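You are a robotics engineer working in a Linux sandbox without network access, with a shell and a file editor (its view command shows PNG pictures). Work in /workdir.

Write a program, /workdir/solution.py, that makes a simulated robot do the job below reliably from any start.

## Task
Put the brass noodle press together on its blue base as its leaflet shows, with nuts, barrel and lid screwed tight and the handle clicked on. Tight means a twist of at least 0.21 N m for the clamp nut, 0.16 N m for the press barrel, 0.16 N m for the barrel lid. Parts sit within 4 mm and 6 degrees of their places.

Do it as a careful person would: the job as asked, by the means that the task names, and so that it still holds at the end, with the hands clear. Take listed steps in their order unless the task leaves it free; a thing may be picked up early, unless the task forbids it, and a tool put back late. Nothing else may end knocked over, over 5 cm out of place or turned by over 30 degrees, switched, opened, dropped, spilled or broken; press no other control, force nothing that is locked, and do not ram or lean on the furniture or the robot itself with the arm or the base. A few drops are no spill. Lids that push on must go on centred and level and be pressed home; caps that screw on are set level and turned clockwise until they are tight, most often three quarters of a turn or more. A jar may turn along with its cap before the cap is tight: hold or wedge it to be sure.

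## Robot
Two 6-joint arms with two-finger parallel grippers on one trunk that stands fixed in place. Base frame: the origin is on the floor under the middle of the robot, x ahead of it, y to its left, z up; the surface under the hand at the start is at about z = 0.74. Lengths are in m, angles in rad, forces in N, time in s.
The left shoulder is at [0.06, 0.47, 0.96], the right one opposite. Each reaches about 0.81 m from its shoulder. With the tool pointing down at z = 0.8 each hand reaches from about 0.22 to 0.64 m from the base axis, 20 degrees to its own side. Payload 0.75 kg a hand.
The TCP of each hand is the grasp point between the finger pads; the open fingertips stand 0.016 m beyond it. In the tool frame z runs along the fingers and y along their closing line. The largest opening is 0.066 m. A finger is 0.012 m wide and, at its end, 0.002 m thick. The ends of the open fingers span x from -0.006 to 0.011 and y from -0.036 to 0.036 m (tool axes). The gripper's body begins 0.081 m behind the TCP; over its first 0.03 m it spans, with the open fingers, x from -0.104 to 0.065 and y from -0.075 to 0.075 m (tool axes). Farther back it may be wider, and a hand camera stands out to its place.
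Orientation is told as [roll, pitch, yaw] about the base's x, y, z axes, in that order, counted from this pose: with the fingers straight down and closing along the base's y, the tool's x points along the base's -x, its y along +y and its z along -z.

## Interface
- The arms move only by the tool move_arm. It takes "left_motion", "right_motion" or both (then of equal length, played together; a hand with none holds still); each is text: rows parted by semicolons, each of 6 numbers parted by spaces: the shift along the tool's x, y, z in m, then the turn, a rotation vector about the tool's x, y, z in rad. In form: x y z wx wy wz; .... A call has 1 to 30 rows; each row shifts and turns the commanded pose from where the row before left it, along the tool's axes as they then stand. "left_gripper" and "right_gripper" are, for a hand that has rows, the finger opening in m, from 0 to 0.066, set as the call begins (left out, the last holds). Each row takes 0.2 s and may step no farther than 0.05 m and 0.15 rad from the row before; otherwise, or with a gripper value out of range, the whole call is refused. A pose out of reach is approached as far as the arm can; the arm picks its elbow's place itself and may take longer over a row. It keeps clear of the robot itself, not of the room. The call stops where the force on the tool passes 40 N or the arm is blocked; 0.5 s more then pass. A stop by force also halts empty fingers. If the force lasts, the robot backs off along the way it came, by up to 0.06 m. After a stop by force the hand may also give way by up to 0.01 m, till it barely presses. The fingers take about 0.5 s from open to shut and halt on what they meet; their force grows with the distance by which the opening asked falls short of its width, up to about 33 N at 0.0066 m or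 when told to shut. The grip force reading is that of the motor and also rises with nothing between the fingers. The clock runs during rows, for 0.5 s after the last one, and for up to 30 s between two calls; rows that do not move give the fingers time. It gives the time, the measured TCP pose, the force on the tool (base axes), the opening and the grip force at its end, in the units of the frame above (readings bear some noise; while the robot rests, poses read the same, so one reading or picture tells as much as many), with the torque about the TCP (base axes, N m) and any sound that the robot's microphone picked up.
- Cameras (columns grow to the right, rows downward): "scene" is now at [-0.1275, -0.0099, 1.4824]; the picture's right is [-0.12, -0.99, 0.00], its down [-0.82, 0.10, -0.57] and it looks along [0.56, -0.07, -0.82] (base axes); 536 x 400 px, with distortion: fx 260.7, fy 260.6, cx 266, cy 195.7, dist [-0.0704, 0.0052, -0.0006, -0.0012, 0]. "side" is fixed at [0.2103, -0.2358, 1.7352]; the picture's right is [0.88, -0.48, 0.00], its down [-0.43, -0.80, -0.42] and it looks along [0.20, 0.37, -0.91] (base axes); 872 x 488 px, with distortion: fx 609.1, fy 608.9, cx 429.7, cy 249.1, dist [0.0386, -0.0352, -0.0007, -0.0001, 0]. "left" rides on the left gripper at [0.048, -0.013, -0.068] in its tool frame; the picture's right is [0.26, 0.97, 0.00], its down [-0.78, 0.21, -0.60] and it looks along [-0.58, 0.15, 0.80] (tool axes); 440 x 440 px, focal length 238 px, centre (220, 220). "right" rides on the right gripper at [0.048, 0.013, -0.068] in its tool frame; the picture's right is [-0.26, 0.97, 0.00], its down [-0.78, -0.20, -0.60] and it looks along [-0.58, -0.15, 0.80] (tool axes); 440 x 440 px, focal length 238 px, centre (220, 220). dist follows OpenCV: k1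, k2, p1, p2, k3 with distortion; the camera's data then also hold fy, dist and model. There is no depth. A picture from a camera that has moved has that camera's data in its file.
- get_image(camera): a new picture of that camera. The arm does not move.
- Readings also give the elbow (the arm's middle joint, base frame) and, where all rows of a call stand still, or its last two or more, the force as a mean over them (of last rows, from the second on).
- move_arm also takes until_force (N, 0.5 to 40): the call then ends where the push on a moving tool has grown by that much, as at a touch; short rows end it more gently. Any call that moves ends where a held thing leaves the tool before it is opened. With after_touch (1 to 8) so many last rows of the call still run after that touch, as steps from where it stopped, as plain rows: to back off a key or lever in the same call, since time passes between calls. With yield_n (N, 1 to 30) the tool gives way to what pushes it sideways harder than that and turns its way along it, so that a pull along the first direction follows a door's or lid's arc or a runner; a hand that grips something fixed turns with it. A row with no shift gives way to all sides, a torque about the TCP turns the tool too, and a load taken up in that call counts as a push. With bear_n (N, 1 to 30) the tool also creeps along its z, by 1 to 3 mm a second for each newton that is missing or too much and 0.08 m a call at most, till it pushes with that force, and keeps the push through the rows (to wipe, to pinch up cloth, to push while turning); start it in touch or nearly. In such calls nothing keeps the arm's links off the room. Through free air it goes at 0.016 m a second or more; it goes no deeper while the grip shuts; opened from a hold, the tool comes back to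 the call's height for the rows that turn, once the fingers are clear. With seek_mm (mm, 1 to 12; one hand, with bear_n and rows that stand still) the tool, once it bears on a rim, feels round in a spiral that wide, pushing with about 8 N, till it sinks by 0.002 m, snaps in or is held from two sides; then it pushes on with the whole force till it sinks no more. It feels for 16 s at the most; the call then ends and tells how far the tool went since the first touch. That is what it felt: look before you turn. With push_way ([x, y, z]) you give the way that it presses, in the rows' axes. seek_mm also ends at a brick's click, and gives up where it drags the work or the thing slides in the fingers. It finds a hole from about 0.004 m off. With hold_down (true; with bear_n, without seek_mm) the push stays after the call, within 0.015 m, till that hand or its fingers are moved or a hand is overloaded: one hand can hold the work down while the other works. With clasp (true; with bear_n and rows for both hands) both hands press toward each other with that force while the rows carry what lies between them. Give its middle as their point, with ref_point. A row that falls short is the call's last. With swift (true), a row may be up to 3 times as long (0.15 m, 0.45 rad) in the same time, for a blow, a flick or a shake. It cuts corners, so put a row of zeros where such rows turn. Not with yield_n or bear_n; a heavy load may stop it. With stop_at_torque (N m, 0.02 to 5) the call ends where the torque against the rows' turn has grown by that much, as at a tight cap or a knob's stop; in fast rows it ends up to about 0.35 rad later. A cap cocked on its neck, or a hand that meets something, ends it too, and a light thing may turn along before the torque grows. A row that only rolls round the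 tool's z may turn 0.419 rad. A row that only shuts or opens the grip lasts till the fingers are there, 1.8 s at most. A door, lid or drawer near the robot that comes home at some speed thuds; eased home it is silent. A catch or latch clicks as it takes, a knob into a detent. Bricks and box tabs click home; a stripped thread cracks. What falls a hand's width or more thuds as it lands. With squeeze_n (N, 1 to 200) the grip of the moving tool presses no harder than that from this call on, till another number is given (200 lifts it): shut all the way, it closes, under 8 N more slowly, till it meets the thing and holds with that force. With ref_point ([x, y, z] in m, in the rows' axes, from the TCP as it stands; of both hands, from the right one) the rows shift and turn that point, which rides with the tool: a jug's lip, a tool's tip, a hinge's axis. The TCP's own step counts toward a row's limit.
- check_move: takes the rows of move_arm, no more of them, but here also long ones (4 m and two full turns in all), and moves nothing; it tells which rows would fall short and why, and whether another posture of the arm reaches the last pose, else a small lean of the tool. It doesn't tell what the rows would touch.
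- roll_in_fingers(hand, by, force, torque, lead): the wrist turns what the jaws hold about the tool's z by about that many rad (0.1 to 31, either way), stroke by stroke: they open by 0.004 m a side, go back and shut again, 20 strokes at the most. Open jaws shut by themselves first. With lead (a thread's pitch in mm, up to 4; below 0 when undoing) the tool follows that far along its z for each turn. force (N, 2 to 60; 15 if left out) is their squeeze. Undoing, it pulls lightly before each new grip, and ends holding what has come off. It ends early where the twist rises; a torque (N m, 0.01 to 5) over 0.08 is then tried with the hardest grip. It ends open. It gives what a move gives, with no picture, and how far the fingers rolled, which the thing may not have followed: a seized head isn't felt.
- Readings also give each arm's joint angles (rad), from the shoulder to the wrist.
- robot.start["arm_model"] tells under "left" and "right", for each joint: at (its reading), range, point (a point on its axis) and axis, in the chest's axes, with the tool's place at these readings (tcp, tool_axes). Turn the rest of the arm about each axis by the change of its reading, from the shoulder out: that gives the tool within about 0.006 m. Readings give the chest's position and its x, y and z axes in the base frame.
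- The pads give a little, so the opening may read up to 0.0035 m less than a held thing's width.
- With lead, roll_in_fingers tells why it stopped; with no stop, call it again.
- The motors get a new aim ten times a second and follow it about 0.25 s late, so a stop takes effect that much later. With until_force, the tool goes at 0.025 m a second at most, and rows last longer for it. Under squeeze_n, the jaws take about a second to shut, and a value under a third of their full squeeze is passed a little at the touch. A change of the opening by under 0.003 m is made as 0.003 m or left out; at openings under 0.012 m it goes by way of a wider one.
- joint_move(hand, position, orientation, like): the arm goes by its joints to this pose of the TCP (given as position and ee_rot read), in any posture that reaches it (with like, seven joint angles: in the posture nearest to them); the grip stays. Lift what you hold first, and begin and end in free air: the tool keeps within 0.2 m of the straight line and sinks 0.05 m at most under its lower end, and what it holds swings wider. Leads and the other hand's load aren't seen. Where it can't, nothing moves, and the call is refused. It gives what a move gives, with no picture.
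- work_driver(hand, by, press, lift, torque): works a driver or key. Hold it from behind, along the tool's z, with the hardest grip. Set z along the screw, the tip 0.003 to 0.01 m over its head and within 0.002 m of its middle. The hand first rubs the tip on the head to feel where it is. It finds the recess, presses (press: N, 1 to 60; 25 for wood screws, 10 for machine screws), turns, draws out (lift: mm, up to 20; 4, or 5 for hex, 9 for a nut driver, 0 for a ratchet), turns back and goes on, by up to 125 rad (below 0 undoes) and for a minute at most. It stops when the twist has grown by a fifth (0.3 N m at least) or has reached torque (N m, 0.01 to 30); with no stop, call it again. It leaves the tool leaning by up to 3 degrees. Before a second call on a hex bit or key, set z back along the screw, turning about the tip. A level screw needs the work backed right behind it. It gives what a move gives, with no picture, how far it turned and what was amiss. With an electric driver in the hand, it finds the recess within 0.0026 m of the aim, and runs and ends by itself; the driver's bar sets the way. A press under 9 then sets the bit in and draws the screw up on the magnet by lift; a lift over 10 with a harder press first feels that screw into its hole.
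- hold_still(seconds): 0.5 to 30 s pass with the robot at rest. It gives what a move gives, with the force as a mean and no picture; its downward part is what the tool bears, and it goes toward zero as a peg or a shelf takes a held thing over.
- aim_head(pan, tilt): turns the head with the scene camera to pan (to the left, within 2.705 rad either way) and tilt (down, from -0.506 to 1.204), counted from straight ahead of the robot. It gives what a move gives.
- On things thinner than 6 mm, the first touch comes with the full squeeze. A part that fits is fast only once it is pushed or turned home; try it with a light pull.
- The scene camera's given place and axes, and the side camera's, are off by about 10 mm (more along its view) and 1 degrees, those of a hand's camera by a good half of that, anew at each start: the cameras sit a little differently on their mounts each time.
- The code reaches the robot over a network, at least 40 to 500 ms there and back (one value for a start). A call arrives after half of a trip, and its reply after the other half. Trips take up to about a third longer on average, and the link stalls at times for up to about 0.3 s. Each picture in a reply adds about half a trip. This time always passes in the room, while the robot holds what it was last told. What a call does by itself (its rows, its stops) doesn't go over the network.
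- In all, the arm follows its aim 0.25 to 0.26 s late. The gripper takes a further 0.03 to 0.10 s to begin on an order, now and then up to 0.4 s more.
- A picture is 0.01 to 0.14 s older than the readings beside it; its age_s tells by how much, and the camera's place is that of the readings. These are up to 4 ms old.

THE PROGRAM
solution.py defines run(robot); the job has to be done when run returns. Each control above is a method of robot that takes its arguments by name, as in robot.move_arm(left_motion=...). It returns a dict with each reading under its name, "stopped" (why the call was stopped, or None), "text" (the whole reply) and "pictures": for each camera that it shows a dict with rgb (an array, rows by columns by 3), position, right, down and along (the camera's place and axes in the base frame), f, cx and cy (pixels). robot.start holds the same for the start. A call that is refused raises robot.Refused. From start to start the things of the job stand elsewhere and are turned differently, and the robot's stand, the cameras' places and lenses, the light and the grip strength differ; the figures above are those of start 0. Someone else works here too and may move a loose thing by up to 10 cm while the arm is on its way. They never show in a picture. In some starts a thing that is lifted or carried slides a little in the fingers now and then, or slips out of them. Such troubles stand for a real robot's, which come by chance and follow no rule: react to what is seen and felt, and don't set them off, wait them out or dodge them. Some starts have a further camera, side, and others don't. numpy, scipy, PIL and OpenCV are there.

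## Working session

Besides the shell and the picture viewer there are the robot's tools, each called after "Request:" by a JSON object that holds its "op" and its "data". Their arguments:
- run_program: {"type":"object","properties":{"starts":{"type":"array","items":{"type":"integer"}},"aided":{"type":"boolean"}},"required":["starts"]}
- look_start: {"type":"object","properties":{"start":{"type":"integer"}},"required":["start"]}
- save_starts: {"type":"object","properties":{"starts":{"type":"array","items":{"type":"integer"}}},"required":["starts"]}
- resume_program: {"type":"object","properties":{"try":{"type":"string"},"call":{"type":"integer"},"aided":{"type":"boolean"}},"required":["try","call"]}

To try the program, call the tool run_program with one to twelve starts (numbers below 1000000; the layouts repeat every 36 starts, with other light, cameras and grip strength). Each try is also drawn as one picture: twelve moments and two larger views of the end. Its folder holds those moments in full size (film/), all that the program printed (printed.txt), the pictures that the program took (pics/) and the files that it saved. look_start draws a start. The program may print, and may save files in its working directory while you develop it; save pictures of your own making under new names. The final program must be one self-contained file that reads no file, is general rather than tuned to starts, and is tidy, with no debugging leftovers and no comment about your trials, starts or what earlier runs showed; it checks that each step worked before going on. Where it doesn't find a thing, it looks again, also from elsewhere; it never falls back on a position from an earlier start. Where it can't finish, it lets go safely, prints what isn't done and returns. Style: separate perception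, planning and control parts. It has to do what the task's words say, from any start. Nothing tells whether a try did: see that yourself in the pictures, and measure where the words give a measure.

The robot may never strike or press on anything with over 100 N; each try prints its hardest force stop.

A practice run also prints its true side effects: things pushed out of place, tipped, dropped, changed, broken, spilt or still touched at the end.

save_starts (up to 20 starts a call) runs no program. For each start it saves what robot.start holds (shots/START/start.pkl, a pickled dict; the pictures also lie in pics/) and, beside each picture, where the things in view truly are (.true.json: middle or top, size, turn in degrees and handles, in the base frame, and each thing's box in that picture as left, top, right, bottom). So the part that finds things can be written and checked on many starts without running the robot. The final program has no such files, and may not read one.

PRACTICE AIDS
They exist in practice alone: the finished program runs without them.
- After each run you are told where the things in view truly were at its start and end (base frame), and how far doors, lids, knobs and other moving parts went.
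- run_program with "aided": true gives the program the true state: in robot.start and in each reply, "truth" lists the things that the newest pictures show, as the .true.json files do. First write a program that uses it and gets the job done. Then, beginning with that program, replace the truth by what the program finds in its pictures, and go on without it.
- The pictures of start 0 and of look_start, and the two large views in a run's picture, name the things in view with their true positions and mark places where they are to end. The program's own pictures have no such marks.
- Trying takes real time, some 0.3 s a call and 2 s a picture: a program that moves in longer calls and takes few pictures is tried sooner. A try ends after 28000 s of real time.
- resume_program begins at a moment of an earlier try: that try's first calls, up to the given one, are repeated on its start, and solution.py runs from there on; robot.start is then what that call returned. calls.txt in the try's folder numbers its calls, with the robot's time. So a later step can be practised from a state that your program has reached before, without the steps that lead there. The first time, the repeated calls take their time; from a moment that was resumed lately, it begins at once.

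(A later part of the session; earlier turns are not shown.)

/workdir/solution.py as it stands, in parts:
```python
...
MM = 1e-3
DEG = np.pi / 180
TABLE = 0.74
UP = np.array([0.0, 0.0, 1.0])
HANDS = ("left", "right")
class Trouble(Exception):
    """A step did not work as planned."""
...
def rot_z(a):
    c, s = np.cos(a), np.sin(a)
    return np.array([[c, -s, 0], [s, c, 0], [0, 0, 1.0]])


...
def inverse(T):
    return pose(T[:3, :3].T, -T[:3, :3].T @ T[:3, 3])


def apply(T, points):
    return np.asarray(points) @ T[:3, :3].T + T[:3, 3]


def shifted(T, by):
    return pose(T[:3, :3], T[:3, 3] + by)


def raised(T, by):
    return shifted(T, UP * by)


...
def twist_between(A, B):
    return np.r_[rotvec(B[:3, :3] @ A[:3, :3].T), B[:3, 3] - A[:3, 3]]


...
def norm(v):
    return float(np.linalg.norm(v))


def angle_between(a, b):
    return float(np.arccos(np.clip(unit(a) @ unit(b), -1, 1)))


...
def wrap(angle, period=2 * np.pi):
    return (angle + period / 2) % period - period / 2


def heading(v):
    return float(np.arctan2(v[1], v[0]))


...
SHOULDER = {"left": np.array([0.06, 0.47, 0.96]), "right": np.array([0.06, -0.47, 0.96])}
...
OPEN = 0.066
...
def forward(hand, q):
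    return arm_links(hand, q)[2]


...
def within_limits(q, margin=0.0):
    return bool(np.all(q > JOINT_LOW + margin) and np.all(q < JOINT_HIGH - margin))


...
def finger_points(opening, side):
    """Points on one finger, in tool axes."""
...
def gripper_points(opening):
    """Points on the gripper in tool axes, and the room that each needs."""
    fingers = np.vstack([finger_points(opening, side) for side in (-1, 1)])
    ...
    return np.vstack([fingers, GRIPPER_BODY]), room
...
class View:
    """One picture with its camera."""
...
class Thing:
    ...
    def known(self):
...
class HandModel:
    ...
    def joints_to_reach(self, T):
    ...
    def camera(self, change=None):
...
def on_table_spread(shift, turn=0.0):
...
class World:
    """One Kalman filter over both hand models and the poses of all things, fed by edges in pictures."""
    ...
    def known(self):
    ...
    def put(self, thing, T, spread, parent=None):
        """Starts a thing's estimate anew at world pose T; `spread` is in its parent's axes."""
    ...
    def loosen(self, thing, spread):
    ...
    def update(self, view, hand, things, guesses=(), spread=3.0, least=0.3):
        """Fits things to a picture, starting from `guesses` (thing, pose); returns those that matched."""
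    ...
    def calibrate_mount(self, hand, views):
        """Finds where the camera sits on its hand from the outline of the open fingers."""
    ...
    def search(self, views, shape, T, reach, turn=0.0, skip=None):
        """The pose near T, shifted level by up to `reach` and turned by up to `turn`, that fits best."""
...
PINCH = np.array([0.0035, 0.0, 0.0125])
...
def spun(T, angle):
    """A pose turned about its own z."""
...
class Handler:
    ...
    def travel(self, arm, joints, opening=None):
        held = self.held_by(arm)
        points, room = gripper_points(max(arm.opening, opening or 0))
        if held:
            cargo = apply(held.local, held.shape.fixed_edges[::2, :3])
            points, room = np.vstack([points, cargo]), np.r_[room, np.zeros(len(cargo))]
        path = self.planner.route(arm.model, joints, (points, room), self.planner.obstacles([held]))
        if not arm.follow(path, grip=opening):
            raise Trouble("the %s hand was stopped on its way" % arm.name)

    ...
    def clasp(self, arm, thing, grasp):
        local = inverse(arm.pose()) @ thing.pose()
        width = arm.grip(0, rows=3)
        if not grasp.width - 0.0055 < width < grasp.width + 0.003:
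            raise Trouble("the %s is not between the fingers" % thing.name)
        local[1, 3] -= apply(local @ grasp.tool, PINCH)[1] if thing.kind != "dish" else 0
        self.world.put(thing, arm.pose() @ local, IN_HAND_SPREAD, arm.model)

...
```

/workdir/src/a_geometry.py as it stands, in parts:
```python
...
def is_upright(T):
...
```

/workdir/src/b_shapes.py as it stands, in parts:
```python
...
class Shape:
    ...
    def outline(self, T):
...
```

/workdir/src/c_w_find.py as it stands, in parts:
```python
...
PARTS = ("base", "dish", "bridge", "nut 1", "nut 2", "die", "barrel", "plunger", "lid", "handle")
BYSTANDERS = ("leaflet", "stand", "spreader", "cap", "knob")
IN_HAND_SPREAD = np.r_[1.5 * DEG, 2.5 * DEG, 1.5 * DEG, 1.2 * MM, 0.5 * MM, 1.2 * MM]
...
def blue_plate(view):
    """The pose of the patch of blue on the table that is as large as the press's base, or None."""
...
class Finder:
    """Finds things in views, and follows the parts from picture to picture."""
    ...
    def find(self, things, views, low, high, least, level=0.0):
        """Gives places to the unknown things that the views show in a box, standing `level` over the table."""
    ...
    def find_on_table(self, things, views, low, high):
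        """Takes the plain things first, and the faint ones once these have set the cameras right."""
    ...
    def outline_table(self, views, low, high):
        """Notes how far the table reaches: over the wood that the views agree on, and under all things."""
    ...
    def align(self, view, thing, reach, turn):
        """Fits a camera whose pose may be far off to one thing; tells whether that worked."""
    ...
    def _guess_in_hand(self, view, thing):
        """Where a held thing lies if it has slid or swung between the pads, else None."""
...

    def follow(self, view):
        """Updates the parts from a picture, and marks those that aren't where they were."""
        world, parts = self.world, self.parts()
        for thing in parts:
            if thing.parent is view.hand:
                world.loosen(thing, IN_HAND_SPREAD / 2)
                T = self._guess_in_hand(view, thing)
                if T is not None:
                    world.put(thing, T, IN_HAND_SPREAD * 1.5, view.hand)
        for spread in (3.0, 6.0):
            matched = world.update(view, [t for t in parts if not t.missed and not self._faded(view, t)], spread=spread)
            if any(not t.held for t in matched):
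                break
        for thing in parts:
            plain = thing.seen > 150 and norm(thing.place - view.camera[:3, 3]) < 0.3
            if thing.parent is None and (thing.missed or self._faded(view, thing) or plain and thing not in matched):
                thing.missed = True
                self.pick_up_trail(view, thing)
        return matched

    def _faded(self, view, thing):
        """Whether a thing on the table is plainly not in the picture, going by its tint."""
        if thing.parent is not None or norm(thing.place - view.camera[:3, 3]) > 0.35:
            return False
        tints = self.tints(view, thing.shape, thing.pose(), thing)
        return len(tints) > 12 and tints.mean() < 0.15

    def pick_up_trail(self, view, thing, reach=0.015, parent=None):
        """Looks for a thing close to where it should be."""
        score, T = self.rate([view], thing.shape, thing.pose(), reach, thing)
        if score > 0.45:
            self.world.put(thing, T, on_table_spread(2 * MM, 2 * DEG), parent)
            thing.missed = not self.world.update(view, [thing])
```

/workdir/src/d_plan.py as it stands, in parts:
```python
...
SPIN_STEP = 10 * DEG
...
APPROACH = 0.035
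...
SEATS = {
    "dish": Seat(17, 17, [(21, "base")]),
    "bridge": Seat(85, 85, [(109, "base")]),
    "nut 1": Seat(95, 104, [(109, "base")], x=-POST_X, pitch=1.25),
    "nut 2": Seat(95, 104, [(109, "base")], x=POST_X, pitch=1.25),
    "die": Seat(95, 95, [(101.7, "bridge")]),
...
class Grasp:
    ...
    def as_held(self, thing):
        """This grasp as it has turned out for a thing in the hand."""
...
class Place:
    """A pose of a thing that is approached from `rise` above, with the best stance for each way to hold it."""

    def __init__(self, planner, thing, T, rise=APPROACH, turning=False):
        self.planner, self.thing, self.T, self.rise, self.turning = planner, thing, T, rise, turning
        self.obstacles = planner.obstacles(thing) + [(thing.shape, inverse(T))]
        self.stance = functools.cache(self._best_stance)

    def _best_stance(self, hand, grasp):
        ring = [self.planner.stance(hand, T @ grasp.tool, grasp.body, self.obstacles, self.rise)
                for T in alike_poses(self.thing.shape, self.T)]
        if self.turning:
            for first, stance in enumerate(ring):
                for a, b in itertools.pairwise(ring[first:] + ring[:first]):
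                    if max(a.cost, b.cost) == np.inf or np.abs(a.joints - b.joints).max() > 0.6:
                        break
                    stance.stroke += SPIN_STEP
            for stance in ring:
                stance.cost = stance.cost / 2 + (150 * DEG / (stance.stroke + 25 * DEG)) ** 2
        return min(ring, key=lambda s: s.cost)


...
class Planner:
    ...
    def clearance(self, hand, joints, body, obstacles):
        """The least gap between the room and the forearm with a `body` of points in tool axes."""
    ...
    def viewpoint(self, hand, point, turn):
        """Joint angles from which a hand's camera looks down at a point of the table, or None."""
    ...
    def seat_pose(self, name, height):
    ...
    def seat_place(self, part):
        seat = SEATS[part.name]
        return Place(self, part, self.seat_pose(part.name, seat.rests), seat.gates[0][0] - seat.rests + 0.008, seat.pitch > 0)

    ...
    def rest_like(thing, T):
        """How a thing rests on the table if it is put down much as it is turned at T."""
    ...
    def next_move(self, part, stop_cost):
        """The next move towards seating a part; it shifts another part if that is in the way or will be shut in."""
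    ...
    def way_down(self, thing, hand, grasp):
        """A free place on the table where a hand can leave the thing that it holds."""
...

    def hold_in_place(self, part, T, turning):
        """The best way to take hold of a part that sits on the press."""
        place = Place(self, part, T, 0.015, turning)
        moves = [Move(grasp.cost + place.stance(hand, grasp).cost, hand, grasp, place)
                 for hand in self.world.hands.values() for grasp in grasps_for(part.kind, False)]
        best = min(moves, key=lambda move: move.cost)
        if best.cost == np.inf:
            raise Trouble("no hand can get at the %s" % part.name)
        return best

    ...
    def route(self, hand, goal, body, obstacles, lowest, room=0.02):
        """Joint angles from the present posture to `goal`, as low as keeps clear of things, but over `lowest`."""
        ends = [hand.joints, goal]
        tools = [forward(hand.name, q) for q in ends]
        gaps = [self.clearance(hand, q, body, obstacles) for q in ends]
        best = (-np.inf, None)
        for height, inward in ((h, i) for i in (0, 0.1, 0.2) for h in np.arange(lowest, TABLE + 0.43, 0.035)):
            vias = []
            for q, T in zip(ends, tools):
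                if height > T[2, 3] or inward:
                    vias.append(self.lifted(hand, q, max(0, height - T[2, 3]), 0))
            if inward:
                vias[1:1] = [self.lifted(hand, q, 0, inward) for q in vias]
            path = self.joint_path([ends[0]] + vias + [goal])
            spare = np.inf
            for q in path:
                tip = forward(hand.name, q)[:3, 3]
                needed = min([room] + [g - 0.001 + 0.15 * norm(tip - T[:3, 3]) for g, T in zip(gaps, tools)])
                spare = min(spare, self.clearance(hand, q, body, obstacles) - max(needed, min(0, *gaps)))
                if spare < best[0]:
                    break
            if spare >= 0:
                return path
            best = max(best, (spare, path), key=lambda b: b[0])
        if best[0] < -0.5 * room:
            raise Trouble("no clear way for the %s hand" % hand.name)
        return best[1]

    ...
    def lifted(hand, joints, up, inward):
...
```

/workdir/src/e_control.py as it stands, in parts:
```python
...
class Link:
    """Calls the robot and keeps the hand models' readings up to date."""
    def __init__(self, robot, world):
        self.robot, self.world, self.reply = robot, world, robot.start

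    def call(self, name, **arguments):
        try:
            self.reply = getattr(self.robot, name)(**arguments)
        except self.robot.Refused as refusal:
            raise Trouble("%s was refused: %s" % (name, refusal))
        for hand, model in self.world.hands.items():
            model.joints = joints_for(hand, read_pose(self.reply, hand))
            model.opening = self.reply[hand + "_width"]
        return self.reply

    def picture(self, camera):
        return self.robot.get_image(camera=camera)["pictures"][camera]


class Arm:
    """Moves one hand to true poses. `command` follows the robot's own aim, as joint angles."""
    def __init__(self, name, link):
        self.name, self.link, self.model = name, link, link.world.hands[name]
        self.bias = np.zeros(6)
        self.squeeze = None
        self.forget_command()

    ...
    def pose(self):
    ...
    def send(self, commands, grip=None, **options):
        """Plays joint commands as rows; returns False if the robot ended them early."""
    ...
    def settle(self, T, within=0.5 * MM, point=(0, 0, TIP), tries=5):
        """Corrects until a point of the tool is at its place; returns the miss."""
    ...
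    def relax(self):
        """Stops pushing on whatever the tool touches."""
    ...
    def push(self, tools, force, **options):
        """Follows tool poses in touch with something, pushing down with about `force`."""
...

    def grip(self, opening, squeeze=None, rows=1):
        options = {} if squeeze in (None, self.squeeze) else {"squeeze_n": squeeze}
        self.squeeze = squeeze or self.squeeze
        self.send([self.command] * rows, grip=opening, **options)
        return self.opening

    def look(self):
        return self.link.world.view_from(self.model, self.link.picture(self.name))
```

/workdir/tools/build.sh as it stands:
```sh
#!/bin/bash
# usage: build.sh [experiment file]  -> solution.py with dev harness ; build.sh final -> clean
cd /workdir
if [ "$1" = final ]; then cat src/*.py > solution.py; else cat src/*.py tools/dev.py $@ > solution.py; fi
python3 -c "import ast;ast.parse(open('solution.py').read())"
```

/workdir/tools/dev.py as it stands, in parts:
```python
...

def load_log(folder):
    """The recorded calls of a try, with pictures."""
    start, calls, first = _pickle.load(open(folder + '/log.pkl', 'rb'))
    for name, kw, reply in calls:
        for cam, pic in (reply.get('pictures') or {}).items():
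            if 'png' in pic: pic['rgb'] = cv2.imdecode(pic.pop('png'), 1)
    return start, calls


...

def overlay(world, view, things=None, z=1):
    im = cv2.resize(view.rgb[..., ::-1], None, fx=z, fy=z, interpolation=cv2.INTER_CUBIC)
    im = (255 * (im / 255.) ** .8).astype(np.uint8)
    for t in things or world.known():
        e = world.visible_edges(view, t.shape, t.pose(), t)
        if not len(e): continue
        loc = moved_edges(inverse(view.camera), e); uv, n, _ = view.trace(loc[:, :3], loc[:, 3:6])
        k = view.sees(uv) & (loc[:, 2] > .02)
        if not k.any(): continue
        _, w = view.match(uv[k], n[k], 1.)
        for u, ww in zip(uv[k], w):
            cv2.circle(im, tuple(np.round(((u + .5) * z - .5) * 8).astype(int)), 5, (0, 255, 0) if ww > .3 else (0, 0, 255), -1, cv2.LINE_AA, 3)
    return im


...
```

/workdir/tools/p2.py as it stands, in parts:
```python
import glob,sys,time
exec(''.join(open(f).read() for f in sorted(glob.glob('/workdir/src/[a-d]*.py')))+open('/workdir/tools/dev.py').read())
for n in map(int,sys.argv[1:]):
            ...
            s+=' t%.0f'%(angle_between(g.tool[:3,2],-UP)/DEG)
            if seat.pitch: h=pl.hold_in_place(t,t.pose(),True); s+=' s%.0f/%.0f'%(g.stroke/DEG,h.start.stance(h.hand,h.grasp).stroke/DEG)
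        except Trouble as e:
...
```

```bash
cd /workdir && python3 - <<'EOF'
s=open('/workdir/src/d_plan.py').read()
def rep(a,b):
    global s
    assert s.count(a)==1,(s.count(a),a)
    s=s.replace(a,b)
rep('''def __init__(self, planner, thing, T, rise=APPROACH, turning=False):
        self.planner, self.thing, self.T, self.rise, self.turning = planner, thing, T, rise, turning''','''def __init__(self, planner, thing, T, rise=APPROACH, seat=None):
        self.planner, self.thing, self.T, self.rise, self.seat = planner, thing, T, rise, seat''')
rep('if self.turning:','if self.seat and self.seat.pitch:')
rep('''seat.gates[0][0] - seat.rests + 0.008, seat.pitch > 0)''','''seat.gates[0][0] - seat.rests + 0.008, seat)''')
rep('''    def hold_in_place(self, part, T, turning):
        """The best way to take hold of a part that sits on the press."""
        place = Place(self, part, T, 0.015, turning)''','''    def hold_in_place(self, part):
        """The best way to take hold of a part on its seat, all the way home."""
        seat = SEATS[part.name]
        place = Place(self, part, self.seat_pose(part.name, seat.home), seat.rests - seat.home + 0.012, seat)''')
rep('np.arange(lowest, TABLE + 0.43, 0.035)):','np.arange(lowest, lowest + 0.43, 0.035) if h < TABLE + 0.45):')
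rep('''        best = (-np.inf, None)
        for height''','''        best, lowest = (-np.inf, None), max(lowest, min(T[2, 3] for T in tools))
        for height''')
open('/workdir/src/d_plan.py','w').write(s)
s=open('/workdir/tools/p2.py').read()
rep('hold_in_place(t,t.pose(),True)','hold_in_place(t)')
open('/workdir/tools/p2.py','w').write(s)

s=open('/workdir/src/c_w_find.py').read()
a=s.index('    def follow(')
s=s[:a]+'''    def follow(self, view):
        """Updates the parts from a picture, and marks those that aren't where they were."""
        world, parts = self.world, self.parts()
        for thing in parts:
            if thing.parent is view.hand:
                world.loosen(thing, IN_HAND_SPREAD / 2)
                T = self._guess_in_hand(view, thing)
                if T is not None:
                    world.put(thing, T, IN_HAND_SPREAD * 1.5, view.hand)
        gone = [t for t in parts if t.parent is None and t.missed or self.is_absent(view, t)]
        for spread in (3.0, 6.0):
            matched = world.update(view, [t for t in parts if t not in gone], spread=spread)
            if any(not t.held for t in matched):
                break
        for thing in parts:
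            plain = thing.seen > 150 and norm(thing.place - view.camera[:3, 3]) < 0.3
            if thing.parent is None and (thing in gone or plain and thing not in matched):
                thing.missed = not self.confirm(view, thing, thing.pose(), on_table_spread(2 * MM, 2 * DEG))

    def is_absent(self, view, thing):
        """Whether a thing is plainly not where it is thought to be, going by its tint."""
        tints = self.tints(view, thing.shape, thing.pose(), thing)
        return len(tints) > 12 and tints.mean() < 0.15 and norm(thing.place - view.camera[:3, 3]) < 0.35

    def confirm(self, view, thing, T, spread, parent=None, reach=0.012):
        """Looks for a thing close to T; if it is there, its estimate starts anew from the picture."""
        turn = reach / max(thing.shape.radius, thing.shape.height) if thing.shape.period or not is_upright(T) else 0.0
        score, T = self.world.search([view], thing.shape, T, reach, turn, thing)
        tints = self.tints(view, thing.shape, T, thing)
        if score < 0.4 or len(tints) > 8 and tints.mean() < 0.4:
            return False
        self.world.put(thing, T, spread, parent)
        self.world.update(view, self.parts(), spread=2.0)
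        return thing.match > 0.3
'''
open('/workdir/src/c_w_find.py','w').write(s)

s=open('/workdir/src/e_control.py').read()
rep('''        self.squeeze = None
''','')
a=s.index('    def grip(self'); b=s.index('    def look(self')
s=s[:a]+'''    def grip(self, opening):
        self.send([self.command] * 3, grip=opening)
        return self.opening

    def twist(self):
        """The torque with which the tool turns clockwise about the upright."""
        return self.link.reply[self.name + "_torque"][2]

'''+s[b:]
rep('''        self.robot, self.world, self.reply = robot, world, robot.start
''','''        self.robot, self.world, self.reply = robot, world, robot.start
        self.sounds = ""
''')
rep('''        for hand, model in self.world.hands.items():
''','''        self.sounds += str(self.reply.get("heard", ""))
        for hand, model in self.world.hands.items():
''')
rep('''    def picture(self''','''    def stopped_by(self, words):
        return words in (self.reply["stopped"] or "")

    def picture(self''')
open('/workdir/src/e_control.py','w').write(s)
EOF
cat > src/f_handling.py <<'EOF'


# ======================================================================================
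# Control: taking, carrying and putting down
# ======================================================================================

PARKED = np.array([0.15, -0.5, 1.75, 0.0, 1.75, 0.0])


class Handler:
    def __init__(self, link, finder, planner):
        self.world, self.link, self.finder, self.planner = link.world, link, finder, planner
        self.arms = {hand: Arm(hand, link) for hand in HANDS}
        self.grasps = dict.fromkeys(HANDS)

    def held_by(self, arm):
        return next((t for t in self.world.known() if t.parent is arm.model), None)

    def expect(self, arm, finished):
        """Checks that a motion ran to its end, and that the hand still has what it carries."""
        held = self.held_by(arm)
        if held and (self.link.stopped_by("left the tool") or arm.opening < self.grasps[arm.name].width - 0.008):
            self.lose(held)
        if not finished:
            raise Trouble("the %s hand was stopped" % arm.name)

    def lose(self, thing):
        T = thing.pose()
        self.world.put(thing, shifted(self.planner.rest_like(thing, T), np.r_[T[:2, 3], TABLE]), on_table_spread(0.01))
        thing.missed = True
        raise Trouble("the %s slipped out of the fingers" % thing.name)

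    def travel(self, arm, joints, opening=None):
        held = self.held_by(arm)
        points, room = gripper_points(max(arm.opening, opening or 0))
        if held:
            cargo = held.shape.outline(held.local)[::2]
            points, room = np.vstack([points, cargo]), np.r_[room, np.zeros(len(cargo))]
        far = norm((forward(arm.name, joints) - forward(arm.name, arm.joints))[:2, 3]) > 0.04
        lowest = TABLE + (0.16 if far and not held else 0)
        path = self.planner.route(arm.model, joints, (points, room), self.planner.obstacles(held), lowest)
        self.expect(arm, arm.follow(path, grip=opening))

    def rise(self, arm, height):
        steps = np.linspace(0, height, int(height / 0.012) + 2)[1:]
        self.expect(arm, arm.follow([self.planner.lifted(arm.model, arm.joints, up, 0) for up in steps]))

    def park(self, arm):
        if np.abs(arm.joints - PARKED).max() > 0.1:
            self.travel(arm, PARKED)

    def use(self, hand):
        """The arm of a hand, with the other one out of its way."""
        for other in self.arms.values():
            if other.name != hand.name:
                self.park(other)
        return self.arms[hand.name]

    def look(self, arm):
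        view = arm.look()
        self.finder.follow(view)
        held = self.held_by(arm)
        if held and self.finder.is_absent(view, held):
            self.lose(held)
        if self.world["base"].missed and held:
            raise Trouble("the base is not where it was")
        return view

    def approach(self, move, height):
        """Brings the open hand over the thing of a move; returns the arm."""
        arm, thing = self.use(move.hand), move.start.thing
        tool = move.start.stance(move.hand, move.grasp).tool
        thing.local = spun(thing.local, heading((inverse(thing.pose()) @ tool @ inverse(move.grasp.tool))[:3, 0]))
        before = thing.place
        self.travel(arm, arm.model.joints_to_reach(raised(tool, height)), move.grasp.opening)
        self.grasps[arm.name] = move.grasp
        self.look(arm)
        if thing.missed or self.world["base"].missed or norm(thing.place - before) > 0.008:
            raise Trouble("the %s is not where it was" % thing.name)
        return arm

    def take_hold(self, arm, thing, tool):
        """Lowers the open fingers round a thing and shuts them."""
        height = arm.pose()[2, 3] - tool[2, 3]
        if height > 5 * MM:
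            arm.settle(raised(tool, height), 1.2 * MM, PINCH, tries=2)
            self.expect(arm, arm.move(raised(tool, 1.5 * MM), step=0.007))
            if arm.pose()[2, 3] > tool[2, 3] + 5 * MM:
                raise Trouble("the fingers came down on something at the %s" % thing.name)
        arm.settle(tool, 0.8 * MM, PINCH, tries=3)
        if not -0.0055 < arm.grip(0) - self.grasps[arm.name].width < 0.003:
            raise Trouble("the %s is not between the fingers" % thing.name)

    def pick(self, move):
        thing, grasp = move.start.thing, move.grasp
        arm = self.approach(move, APPROACH)
        self.take_hold(arm, thing, thing.pose() @ grasp.tool)
        local = inverse(arm.pose()) @ thing.pose()
        local[1, 3] -= apply(local @ grasp.tool, PINCH)[1]
        self.world.put(thing, arm.pose() @ local, IN_HAND_SPREAD, arm.model)
        self.rise(arm, 0.03)
        self.look(arm)
        return arm

    def stance_with(self, arm, place):
        """The pose that the held thing is to take at a place, and the stance for it, as it lies in the hand."""
        for grasp in (self.grasps[arm.name].as_held(place.thing), self.grasps[arm.name]):
            stance = place.stance(arm.model, grasp)
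            if stance.cost < np.inf:
                return stance.tool @ inverse(grasp.tool), stance
        raise Trouble("the %s lies badly in the hand" % place.thing.name)

    def let_go(self, arm):
        arm.relax()
        arm.grip(self.grasps[arm.name].opening)

    def put_down(self, arm, place):
        thing = place.thing
        T, _ = self.stance_with(arm, place)

        def tool(height):
            at = T @ inverse(thing.local)
            tips = apply(at, finger_points(arm.opening, 1).tolist() + finger_points(arm.opening, -1).tolist())
            return raised(at, height + max(0, TABLE - tips[:, 2].min()))

        self.travel(arm, arm.model.joints_to_reach(tool(0.025)))
        self.look(arm)
        self.expect(arm, arm.move(tool(0.004), step=0.007))
        self.expect(arm, arm.push([tool(0.002), tool(0)], 2))
        self.world.put(thing, T, on_table_spread(2.5 * MM, 3 * DEG))
        self.let_go(arm)
        self.rise(arm, APPROACH)
        self.look(arm)

    def recover(self):
        """After a trouble: puts down what a hand holds, and leaves both hands open and clear."""
        for arm in self.arms.values():
            held, grasp = self.held_by(arm), self.grasps[arm.name]
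            if held:
                over_seat = self.planner.seat_place(held)
                near = norm((held.place - over_seat.T[:3, 3])[:2]) < 0.03
                self.rise(arm, max(0.005, near * (over_seat.T[2, 3] + over_seat.rise - held.place[2])))
                self.look(arm)
                self.put_down(arm, self.planner.way_down(held, arm.model, grasp))
            elif grasp and arm.pose()[2, 3] < TABLE + 0.3:
                self.let_go(arm)
                self.rise(arm, APPROACH)


# ======================================================================================
# Control: seating, screwing and clicking the parts
# ======================================================================================

SEATED_SPREAD = np.r_[[1.5 * DEG] * 3, [1.2 * MM] * 3]
TURN_STEP = 0.11
STOP_TORQUE = 0.3
FIRM_READING = 0.45


class Fitter(Handler):
    def height_of(self, part):
        return part.place[2] - self.world["base"].place[2]

    def is_seated(self, part):
        return part.known and part.parent is self.world["base"]

    def insert(self, arm, place):
        """Lowers the held part onto its seat and keeps hold of it; returns the stance that it has there."""
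        part, seat, base = place.thing, place.seat, self.world["base"]
        T, stance = self.stance_with(arm, place)
        aim = inverse(base.pose()) @ T

        def tool(guide, height, aside=(0, 0)):
            T = base.pose() @ aim
            if guide != "base":
                T[:2, 3] = apply(self.world[guide].pose(), (0, 0, self.world[guide].shape.height))[:2]
            return shifted(T, np.r_[aside, height - seat.rests]) @ inverse(part.local)

        height, guide = seat.gates[0]
        self.travel(arm, arm.model.joints_to_reach(tool(guide, height + 0.015)))
        self.look(arm)
        self._check_hold(arm, part, tool(guide, seat.rests), tool(guide, height))
        for height, guide in seat.gates:
            self._pass_gate(arm, part, functools.partial(tool, guide), height, max(seat.rests, height - 0.007))
        way = np.arange(self.height_of(part), seat.rests, -0.004)
        self.expect(arm, arm.push([tool(guide, h) for h in np.r_[way, seat.rests]], 3))
        if self.height_of(part) > seat.rests + 3 * MM:
            self._wiggle(arm, part, functools.partial(tool, guide), seat.rests + 3 * MM)
        self.world.put(part, tool(guide, seat.rests) @ part.local, SEATED_SPREAD, base)
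        return stance

    def _check_hold(self, arm, part, *tools):
        """Makes sure that the hand, holding a part as it does now, can take these poses."""
        body, obstacles = gripper_points(arm.opening), self.planner.obstacles(part)
        for T in tools:
            joints = arm.model.joints_to_reach(T)
            if not within_limits(joints) or joints[2] < 0.42 or self.planner.clearance(arm.model, joints, body, obstacles) < -3 * MM:
                raise Trouble("the %s lies badly in the hand" % part.name)

    def _pass_gate(self, arm, part, tool, gate, below):
        """Takes a part from over a rim to the height `below` it."""
        self.expect(arm, arm.move(tool(gate + 4 * MM), step=0.005, free=self.height_of(part) < gate + 0.02))
        arm.settle(tool(gate + 3 * MM), 0.8 * MM, part.local[:3, 3], tries=2)
        self.look(arm)
        arm.settle(tool(gate + 3 * MM), 0.5 * MM, part.local[:3, 3], tries=4)
        self.expect(arm, arm.push([tool(h) for h in np.linspace(gate + 3 * MM, below, 6)], 1.5))
        if self.height_of(part) > (gate + below) / 2:
            self._wiggle(arm, part, tool, (gate + below) / 2)

    def _wiggle(self, arm, part, tool, through):
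        """Bears lightly on a part and moves it round in widening circles until it sinks under a height."""
        for radius in (1.0 * MM, 2.0 * MM, 3.0 * MM, 4.0 * MM):
            for half in (0, np.pi):
                angles = half + np.arange(1, 7) * np.pi / 6
                self.expect(arm, arm.push([tool(through - MM, (radius * np.cos(a), radius * np.sin(a))) for a in angles], 3))
                if self.height_of(part) < through:
                    return
        raise Trouble("the %s does not go onto its seat" % part.name)

    def _arc(self, part, tool, angle):
        """Tool poses that turn a part clockwise by an angle and follow its thread."""
        seat, middle = SEATS[part.name], part.place
        spare = max(0.0, self.height_of(part) - seat.home)
        return [shifted(pose(rot_z(-a)) @ shifted(tool, -middle), middle - UP * min(spare, seat.pitch * a / (2 * np.pi)))
                for a in np.linspace(0, angle, int(abs(angle) / TURN_STEP) + 2)]

    def _turn(self, arm, part, tool, angle):
        """Turns the gripped part and lets go; returns the tool poses passed, and whether the part resisted."""
        arc = self._arc(part, tool, angle)
        finished = arm.push(arc[1:], 2, stop_at_torque=STOP_TORQUE if angle > 0 else 1.0)
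        resisted = self.link.stopped_by("torque") or finished and angle > 0 and arm.twist() > FIRM_READING
        if not finished:
            if not resisted:
                raise Trouble("the hand was stopped in turning the %s" % part.name)
            arc = arc[:1 + int(np.argmin([norm(twist_between(arm.pose(), T)[:3]) for T in arc]))]
        self.let_go(arm)
        part.local = raised(part.local, arc[-1][2, 3] - arc[0][2, 3])
        self.world.loosen(part, np.r_[[0.3 * DEG] * 3, 0.3 * MM, 0.3 * MM, 0.7 * MM])
        return arc, resisted

    def start_thread(self, arm, part, stroke):
        """Gives a part that is still in the fingers its first turn."""
        self._turn(arm, part, arm.pose(), max(stroke, SPIN_STEP))

    def screw_home(self, part):
        """Turns a seated part stroke by stroke until, right down on its seat, it has twice stopped the hand."""
        seat, move = SEATS[part.name], self.planner.hold_in_place(part)
        stroke = move.start.stance(move.hand, move.grasp).stroke
        arm = self.approach(move, move.start.rise)
        turn = (self.planner.seat_pose(part.name, 0)[:3, :3].T @ move.start.stance(move.hand, move.grasp).tool[:3, :3]
                @ move.grasp.tool[:3, :3].T)

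        def tool():
            return pose(self.world["base"].pose()[:3, :3] @ turn, part.place) @ move.grasp.tool

        turned, stops = 0.0, 0
        while turned < 2 * np.pi * ((seat.rests - seat.home) / seat.pitch + 3):
            self.take_hold(arm, part, tool())
            arc, resisted = self._turn(arm, part, tool(), min(stroke, 1.2) if stops else stroke)
            turned += TURN_STEP * len(arc)
            stops = stops + 1 if resisted else 0
            self.expect(arm, arm.follow([arm.model.joints_to_reach(T) for T in arc[::-1]]))
            self.look(arm)
            if self.world["base"].missed:
                raise Trouble("the base is not where it was")
            if stops >= 2:
                if self.height_of(part) < seat.home + 2 * MM:
                    self.rise(arm, APPROACH)
                    return
                self._back_off(arm, part, tool, stroke, turned + np.pi)
                raise Trouble("the %s jammed on its thread" % part.name)
        if self.height_of(part) > seat.rests - MM:
            self.world.put(part, part.pose(), SEATED_SPREAD)
        raise Trouble("the %s does not get tight" % part.name)

    def _back_off(self, arm, part, tool, stroke, angle):
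        """Undoes a part that has started crooked."""
        for _ in range(int(angle / stroke) + 1):
            arc = self._arc(part, tool(), stroke)
            self.expect(arm, arm.follow([arm.model.joints_to_reach(T) for T in arc]))
            self.take_hold(arm, part, arc[-1])
            self._turn(arm, part, arc[-1], -stroke)
            self.look(arm)

    def click_home(self, arm, part):
        """Presses the gripped part down, harder and harder, until it snaps in."""
        seat, tool, self.link.sounds = SEATS[part.name], arm.pose(), ""
        for force in (6, 10, 14, 18, 22, 26, 30):
            height = min(arm.pose()[2, 3], tool[2, 3]) - 1.5 * MM
            finished = arm.push([raised(tool, height - tool[2, 3])] * 2, force)
            if "snap" in self.link.sounds or not finished or tool[2, 3] - arm.pose()[2, 3] > seat.rests - seat.home + 4 * MM:
                break
        part.local[2, 3] = seat.home if "snap" in self.link.sounds else seat.rests

    def inspect(self, arm, part, heights):
        """Lifts the open hand and checks that a part sits at one of these heights on its seat."""
        base, before = self.world["base"], part.pose()
        self.rise(arm, 0.02)
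        view = self.look(arm)
        tries = [raised(before, height - self.height_of(part)) for height in heights]
        tries.sort(key=lambda T: -self.world.search([view], part.shape, T, 4 * MM, 0, part)[0])
        if not self.finder.confirm(view, part, tries[0], SEATED_SPREAD, base, 8 * MM):
            self.lose(part)
        miss = twist_between(self.planner.seat_pose(part.name, self.height_of(part)), part.pose())
        turned = abs(wrap(heading(part.local[:3, 0]), part.shape.period)) if part.shape.period else 0.0
        if (norm(miss[3:]) > 2.8 * MM or angle_between(part.local[:3, 2], UP) > 4 * DEG or turned > 4 * DEG
                or self.height_of(part) > max(heights) + 2.5 * MM):
            self.world.put(part, part.pose(), SEATED_SPREAD)
            raise Trouble("the %s sits askew" % part.name)
EOF
cat > src/g_job.py <<'EOF'


# ======================================================================================
# The job
# ======================================================================================

SURVEY = {
    "left": [((0, 0), (0, 1.0, -1.0)), ((-0.13, 0.18), (-0.8, 0.6)), ((0.06, 0.2), (-0.9,))],
    "right": [((0, 0), (0, 1.0, -1.0)), ((0.1, -0.26), (-0.9, 0.5)), ((-0.15, -0.15), (0.8, -0.9)), ((-0.08, -0.38), (0,))],
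}
SURVEY_BOX = np.array([(-0.35, -0.62), (0.35, 0.42)])
TRIES_PER_PART = 10


class Job:
    def __init__(self, robot):
        self.world = World(robot.start, PARTS + BYSTANDERS)
        self.link, self.finder, self.planner = Link(robot, self.world), Finder(self.world), Planner(self.world)
        self.fitter = Fitter(self.link, self.finder, self.planner)
        self.base, self.done = self.world["base"], []
        for name, hand in self.world.hands.items():
            self.world.calibrate_mount(hand, [View(robot.start["pictures"][name])])

    def spot_base(self):
        for arm in self.fitter.arms.values():
            self.fitter.park(arm)
        for pan, tilt in ((0, 0.85), (0.3, 0.75), (-0.3, 1.0)):
            self.link.call("aim_head", pan=pan, tilt=tilt)
            T = blue_plate(View(self.link.picture("scene")))
            if T is not None:
                self.world.put(self.base, T, on_table_spread(0.015, 3 * DEG))
                return
        raise Trouble("the blue base is not to be seen")

    def go_and_look(self, hand, point, turns):
        """Takes a hand to each of some viewpoints over a point, and yields its arm there."""
        for turn in turns:
            joints = self.planner.viewpoint(hand, np.r_[point[:2], TABLE], turn)
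            if joints is not None:
                arm = self.fitter.use(hand)
                self.fitter.travel(arm, joints, OPEN)
                yield arm

    def survey(self):
        """Sets both hands' cameras right on the base, and finds what lies round it."""
        self.spot_base()
        views = []
        for name, ((_, turns), *others) in SURVEY.items():
            hand, aligned = self.world.hands[name], 0
            for arm in self.go_and_look(hand, self.base.place, turns):
                view = arm.look()
                if self.finder.align(view, self.base, *((0.015, 3 * DEG) if aligned else (0.055, 9 * DEG))):
                    views, aligned = views + [view], aligned + 1
            if aligned < 2:
                raise Trouble("the %s camera does not find the base" % name)
            for offset, turns in others:
                views += [self.fitter.look(arm) for arm in self.go_and_look(hand, self.base.place[:2] + offset, turns)]
        middle = self.base.place[:2]
        self.finder.find([self.world["leaflet"]], views, middle + (0.12, -0.3), middle + (0.45, 0.3), 0.3)
        self.finder.find_on_table([self.world[n] for n in PARTS + BYSTANDERS[1:]], views, *middle + SURVEY_BOX)
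        self.finder.outline_table(views, *middle + SURVEY_BOX)

    def missing(self):
        return [t for t in map(self.world.things.get, PARTS) if not t.known or t.missed]

    def views_round(self, point, turns):
        hand = min(self.world.hands.values(), key=lambda h: norm(SHOULDER[h.name][:2] - point[:2]))
        return [self.fitter.look(arm) for arm in self.go_and_look(hand, point, turns)]

    def find_missing(self):
        """Looks for lost parts: round where they were, then on the press, then all over the table."""
        for part in self.missing():
            if part.known and part.missed:
                last = part.pose()
                views = self.views_round(last[:3, 3], (0, 1.1, -1.1))
                box = last[:2, 3] + [[-0.17], [0.17]]
                part.local = None
                self.finder.find_on_table([part], views, *box)
                if not part.known and part is not self.base and norm((last[:3, 3] - self.base.place)[:2]) < 0.2:
                    self.find_on_press(part, views, box)
        if not self.base.known:
            self.spot_base()
        views, middle = [], self.base.place[:2]
        for offset in ((0.12, -0.3), (-0.12, -0.3), (-0.17, -0.05), (0.15, 0), (0.1, 0.22), (-0.14, 0.22)):
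            unknown = [t for t in self.missing() if not t.known]
            if unknown:
                views = self.views_round(middle + offset, (0.6, -0.6))
                self.finder.find_on_table(unknown, views, *middle + offset + [[-0.2], [0.2]])
        for part in self.missing():
            raise Trouble("the %s is not to be found" % part.name)

    def find_on_press(self, part, views, box):
        seat = SEATS[part.name]
        for view in views:
            if not part.known:
                T = self.planner.seat_pose(part.name, seat.rests)
                self.finder.confirm(view, part, T, SEATED_SPREAD, self.base, 3 * MM)
        for level in (0.015, 0.0195, 0.094):
            if not part.known:
                self.finder.find([part], views, *box, 0.5, level)

    def seat(self, part):
        """Brings a part onto its seat, by way of the table where one grasp will not do."""
        fitter, seat = self.fitter, SEATS[part.name]
        for stops in range(8):
            self.find_missing()
            if fitter.is_seated(part):
                return
            move = self.planner.next_move(part, 2.5 + 1.5 * stops)
            arm = fitter.pick(move)
            if not move.goal.seat:
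                fitter.put_down(arm, move.goal)
                continue
            stance = fitter.insert(arm, move.goal)
            if seat.pitch:
                fitter.start_thread(arm, part, stance.stroke)
            else:
                if seat.home < seat.rests:
                    fitter.click_home(arm, part)
                fitter.let_go(arm)
            fitter.inspect(arm, part, {seat.rests, seat.home} if not seat.pitch else {seat.rests})
        raise Trouble("the %s does not get to its seat" % part.name)

    def fit(self, part):
        fitter, seat = self.fitter, SEATS[part.name]
        self.seat(part)
        if seat.pitch:
            fitter.screw_home(part)
        elif fitter.height_of(part) > seat.home + 2.5 * MM:
            move = self.planner.hold_in_place(part)
            arm = fitter.approach(move, move.start.rise)
            fitter.take_hold(arm, part, part.pose() @ move.grasp.tool)
            fitter.click_home(arm, part)
            fitter.let_go(arm)
            fitter.inspect(arm, part, {seat.rests, seat.home})
            if fitter.height_of(part) > seat.home + 2.5 * MM:
                raise Trouble("the %s does not click home" % part.name)
        self.done.append(part.name)

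    def persist(self, step, tries):
        """Does a step, and after a trouble gets the hands clear and begins it again."""
        for attempt in range(tries):
            try:
                return step()
            except Trouble as trouble:
                if attempt == tries - 1:
                    raise
                print("Once more, since %s." % trouble)
                self.clear_hands()

    def clear_hands(self):
        for _ in range(3):
            with contextlib.suppress(Trouble):
                return self.fitter.recover()

    def run(self):
        try:
            self.persist(self.survey, 3)
            for name in SEATS:
                self.persist(functools.partial(self.fit, self.world[name]), TRIES_PER_PART)
            print("The press is put together.")
        except Trouble as trouble:
            print("Given up, since %s. Not done: %s." % (trouble, ", ".join(n for n in SEATS if n not in self.done)))
            self.clear_hands()
        for arm in self.fitter.arms.values():
            with contextlib.suppress(Trouble):
                self.fitter.park(arm)


def run(robot):
    Job(robot).run()
EOF
python3 - <<'EOF'
d=open('/workdir/tools/dev.py').read()
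a=d.index('def load_log'); b=d.index('def overlay')
d=d[:a]+'''def load_log(folder, pictures=True):
    """The recorded calls of a try, with pictures."""
    f = open(folder + '/log.pkl', 'rb'); first = _pickle.load(f)
    if isinstance(first, tuple): start, calls = first[:2]
    else:
        start, calls = first, []
        while True:
            try: calls.append(_pickle.load(f))
            except EOFError: break
    if pictures:
        for name, kw, reply in calls: decode(reply)
    return start, calls


def decode(reply):
    for cam, pic in (reply.get('pictures') or {}).items():
        if 'png' in pic: pic['rgb'] = cv2.imdecode(pic.pop('png'), 1)
    return reply


LOG = None
def log(*a):
    if LOG: print(*a, file=LOG, flush=True)


class DevRobot:
    def __init__(self, robot, replay=None, upto=0):
        self.robot = robot; self.n = 0; self.queue = []; self.last = None
        self.Refused = robot.Refused if robot else RuntimeError
        if replay:
            self.start, calls = load_log(replay, False); self.queue = calls[:upto] if upto else calls
        else: self.start = robot.start
        self.file = open('log.pkl', 'wb') if robot else None
        self.keep(dict(self.start)); self.last = self.start

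    def keep(self, what):
        if self.file: _pickle.dump(what, self.file); self.file.flush()

    def __getattr__(self, name):
        def call(**kw):
            if self.queue:
                n, k, reply = self.queue.pop(0); self.keep((n, k, reply)); reply = decode(reply)
                if n != name: raise SystemExit(f'replay mismatch at call {self.n+1}: {n} was {name}')
            elif self.robot is None: raise SystemExit('end of log')
            else:
                reply = dict(getattr(self.robot, name)(**kw)); keep = dict(reply)
                if reply.get('pictures'):
                    keep['pictures'] = {c: {**{k: v for k, v in p.items() if k != 'rgb'}, 'png': cv2.imencode('.png', np.asarray(p['rgb']))[1]} for c, p in reply['pictures'].items()}
                self.keep((name, kw, keep))
            self.n += 1
            if 'time_s' in reply and name != 'get_image': self.last = reply
            for l in reply['text'].split('\\n'):
                k = l.split(':')[0]
                if (k not in reply or isinstance(reply[k], str)) and 'mean force' not in k and l != 'taken': log(f'   !! [{self.n}] {l[:200]}')
            return reply
        return call


'''+d[b:]
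open('/workdir/tools/dev.py','w').write(d)
EOF
cat > exp/full.py <<'EOF'
REPLAY = ()
def trace(job, r):
    W = job.world; depth = [0]
    def brief(x):
        if isinstance(x, (Thing, Arm, HandModel)): return x.name
        if isinstance(x, Move): return 'move(%s %s c%.1f tilt%.0f%s)' % (x.start.thing.name, x.hand.name, x.cost, angle_between(x.start.stance(x.hand, x.grasp).tool[:3, 2], -UP) / DEG, '' if not x.goal else ' ->seat' if x.goal.seat else ' ->%s %s' % (x.goal.T[:2, 3].round(3), 'up' if is_upright(x.goal.T) else 'lying'))
        if isinstance(x, float): return '%.4g' % x
        return ''
    def state(arm, part=None):
        h = arm.name; t = job.fitter.held_by(arm) or part; s = 'w%.1f F%s M%.2f' % (arm.opening / MM, np.round(r.last[h + '_contact_force']).astype(int), r.last[h + '_torque'][2])
        if t and t.known and W['base'].known:
            T = inverse(W['base'].pose()) @ t.pose(); s += ' %s%s lean%s' % (t.name, (T[:3, 3] / MM).round(1), (T[:2, 2] / DEG).round(1))
        return s
    def wrap_(obj, name):
        f = getattr(obj, name)
        def g(*a, **k):
            arm = next((x for x in a if isinstance(x, Arm)), None); part = next((x for x in a if isinstance(x, Thing)), None)
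            log('%d t%.0f' % (r.n, r.last['time_s']), ' ' * depth[0] + name, *filter(None, map(brief, a)), state(arm, part) if arm and name in ('_wiggle', 'let_go') else ''); depth[0] += 1; t0 = _time.process_time()
            try: out = f(*a, **k)
            except Trouble as e: log('%d' % r.n, ' ' * depth[0], 'TROUBLE in', name, e, state(arm, part) if arm else ''); raise
            finally: depth[0] -= 1
            if name == '_turn': log('      turned %.0f' % (len(out[0]) * TURN_STEP / DEG), 'RESISTED' * bool(out[1]))
            elif arm and name in ('insert', '_pass_gate', '_wiggle', 'inspect', 'click_home', 'put_down'): log('      after', name, state(arm, part))
            if name in ('survey', 'find_missing') and _time.process_time() - t0 > .5: log('      things', '; '.join('%s %s%s' % (t.name, t.shape.middle(t.pose()).round(3), '' if is_upright(t.pose()) else 'L') for t in W.known()), 'cpu %.0f' % (_time.process_time() - t0))
            return out
        setattr(obj, name, g)
    for n in ('survey', 'find_missing', 'fit', 'find_on_press', 'clear_hands'): wrap_(job, n)
    for n in ('pick', 'put_down', 'insert', '_pass_gate', '_wiggle', '_turn', 'screw_home', '_back_off', 'click_home', 'inspect', 'let_go', 'approach'): wrap_(job.fitter, n)
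    follow = job.finder.follow
    def f2(view):
        c0 = view.camera.copy(); before = {t: t.local.copy() for t in job.finder.parts()}; follow(view); d = twist_between(c0, view.camera); s = ''
        for t, L in before.items():
            e = twist_between(L, t.local)
            if t.seen > 40 or t.missed or t.held: s += ' %s%s%.2f' % (t.name[:2] + t.name[3:][-1:] * (t.kind == 'nut'), '!MISSED' if t.missed else '*' if t.held else ':', t.match) + ('(%.1fmm %.1fdeg)' % (norm(e[3:]) / MM, norm(e[:3]) / DEG) if norm(e[3:]) > 1.5 * MM or norm(e[:3]) > 2 * DEG else '')
        log('%d        look %s %.1fdeg %.1fmm%s' % (r.n, view.hand.name[0], norm(d[:3]) / DEG, norm(d[3:]) / MM, s))
        if OVERLAY: cv2.imwrite(OVERLAY + 'ov%04d.jpg' % r.n, overlay(W, view))
    job.finder.follow = f2
OVERLAY = './'
def run(robot):
    global LOG
    LOG = open('dev.txt', 'w'); r = DevRobot(robot, *REPLAY); job = Job(r); trace(job, r); job.run(); log('END', r.n, r.last['time_s'], 'cpu', _time.process_time())
EOF
tools/build.sh exp/full.py && python3 -m pyflakes solution.py 2>/dev/null | head; python3 -c "
import solution"
```

```text
(no output)
```

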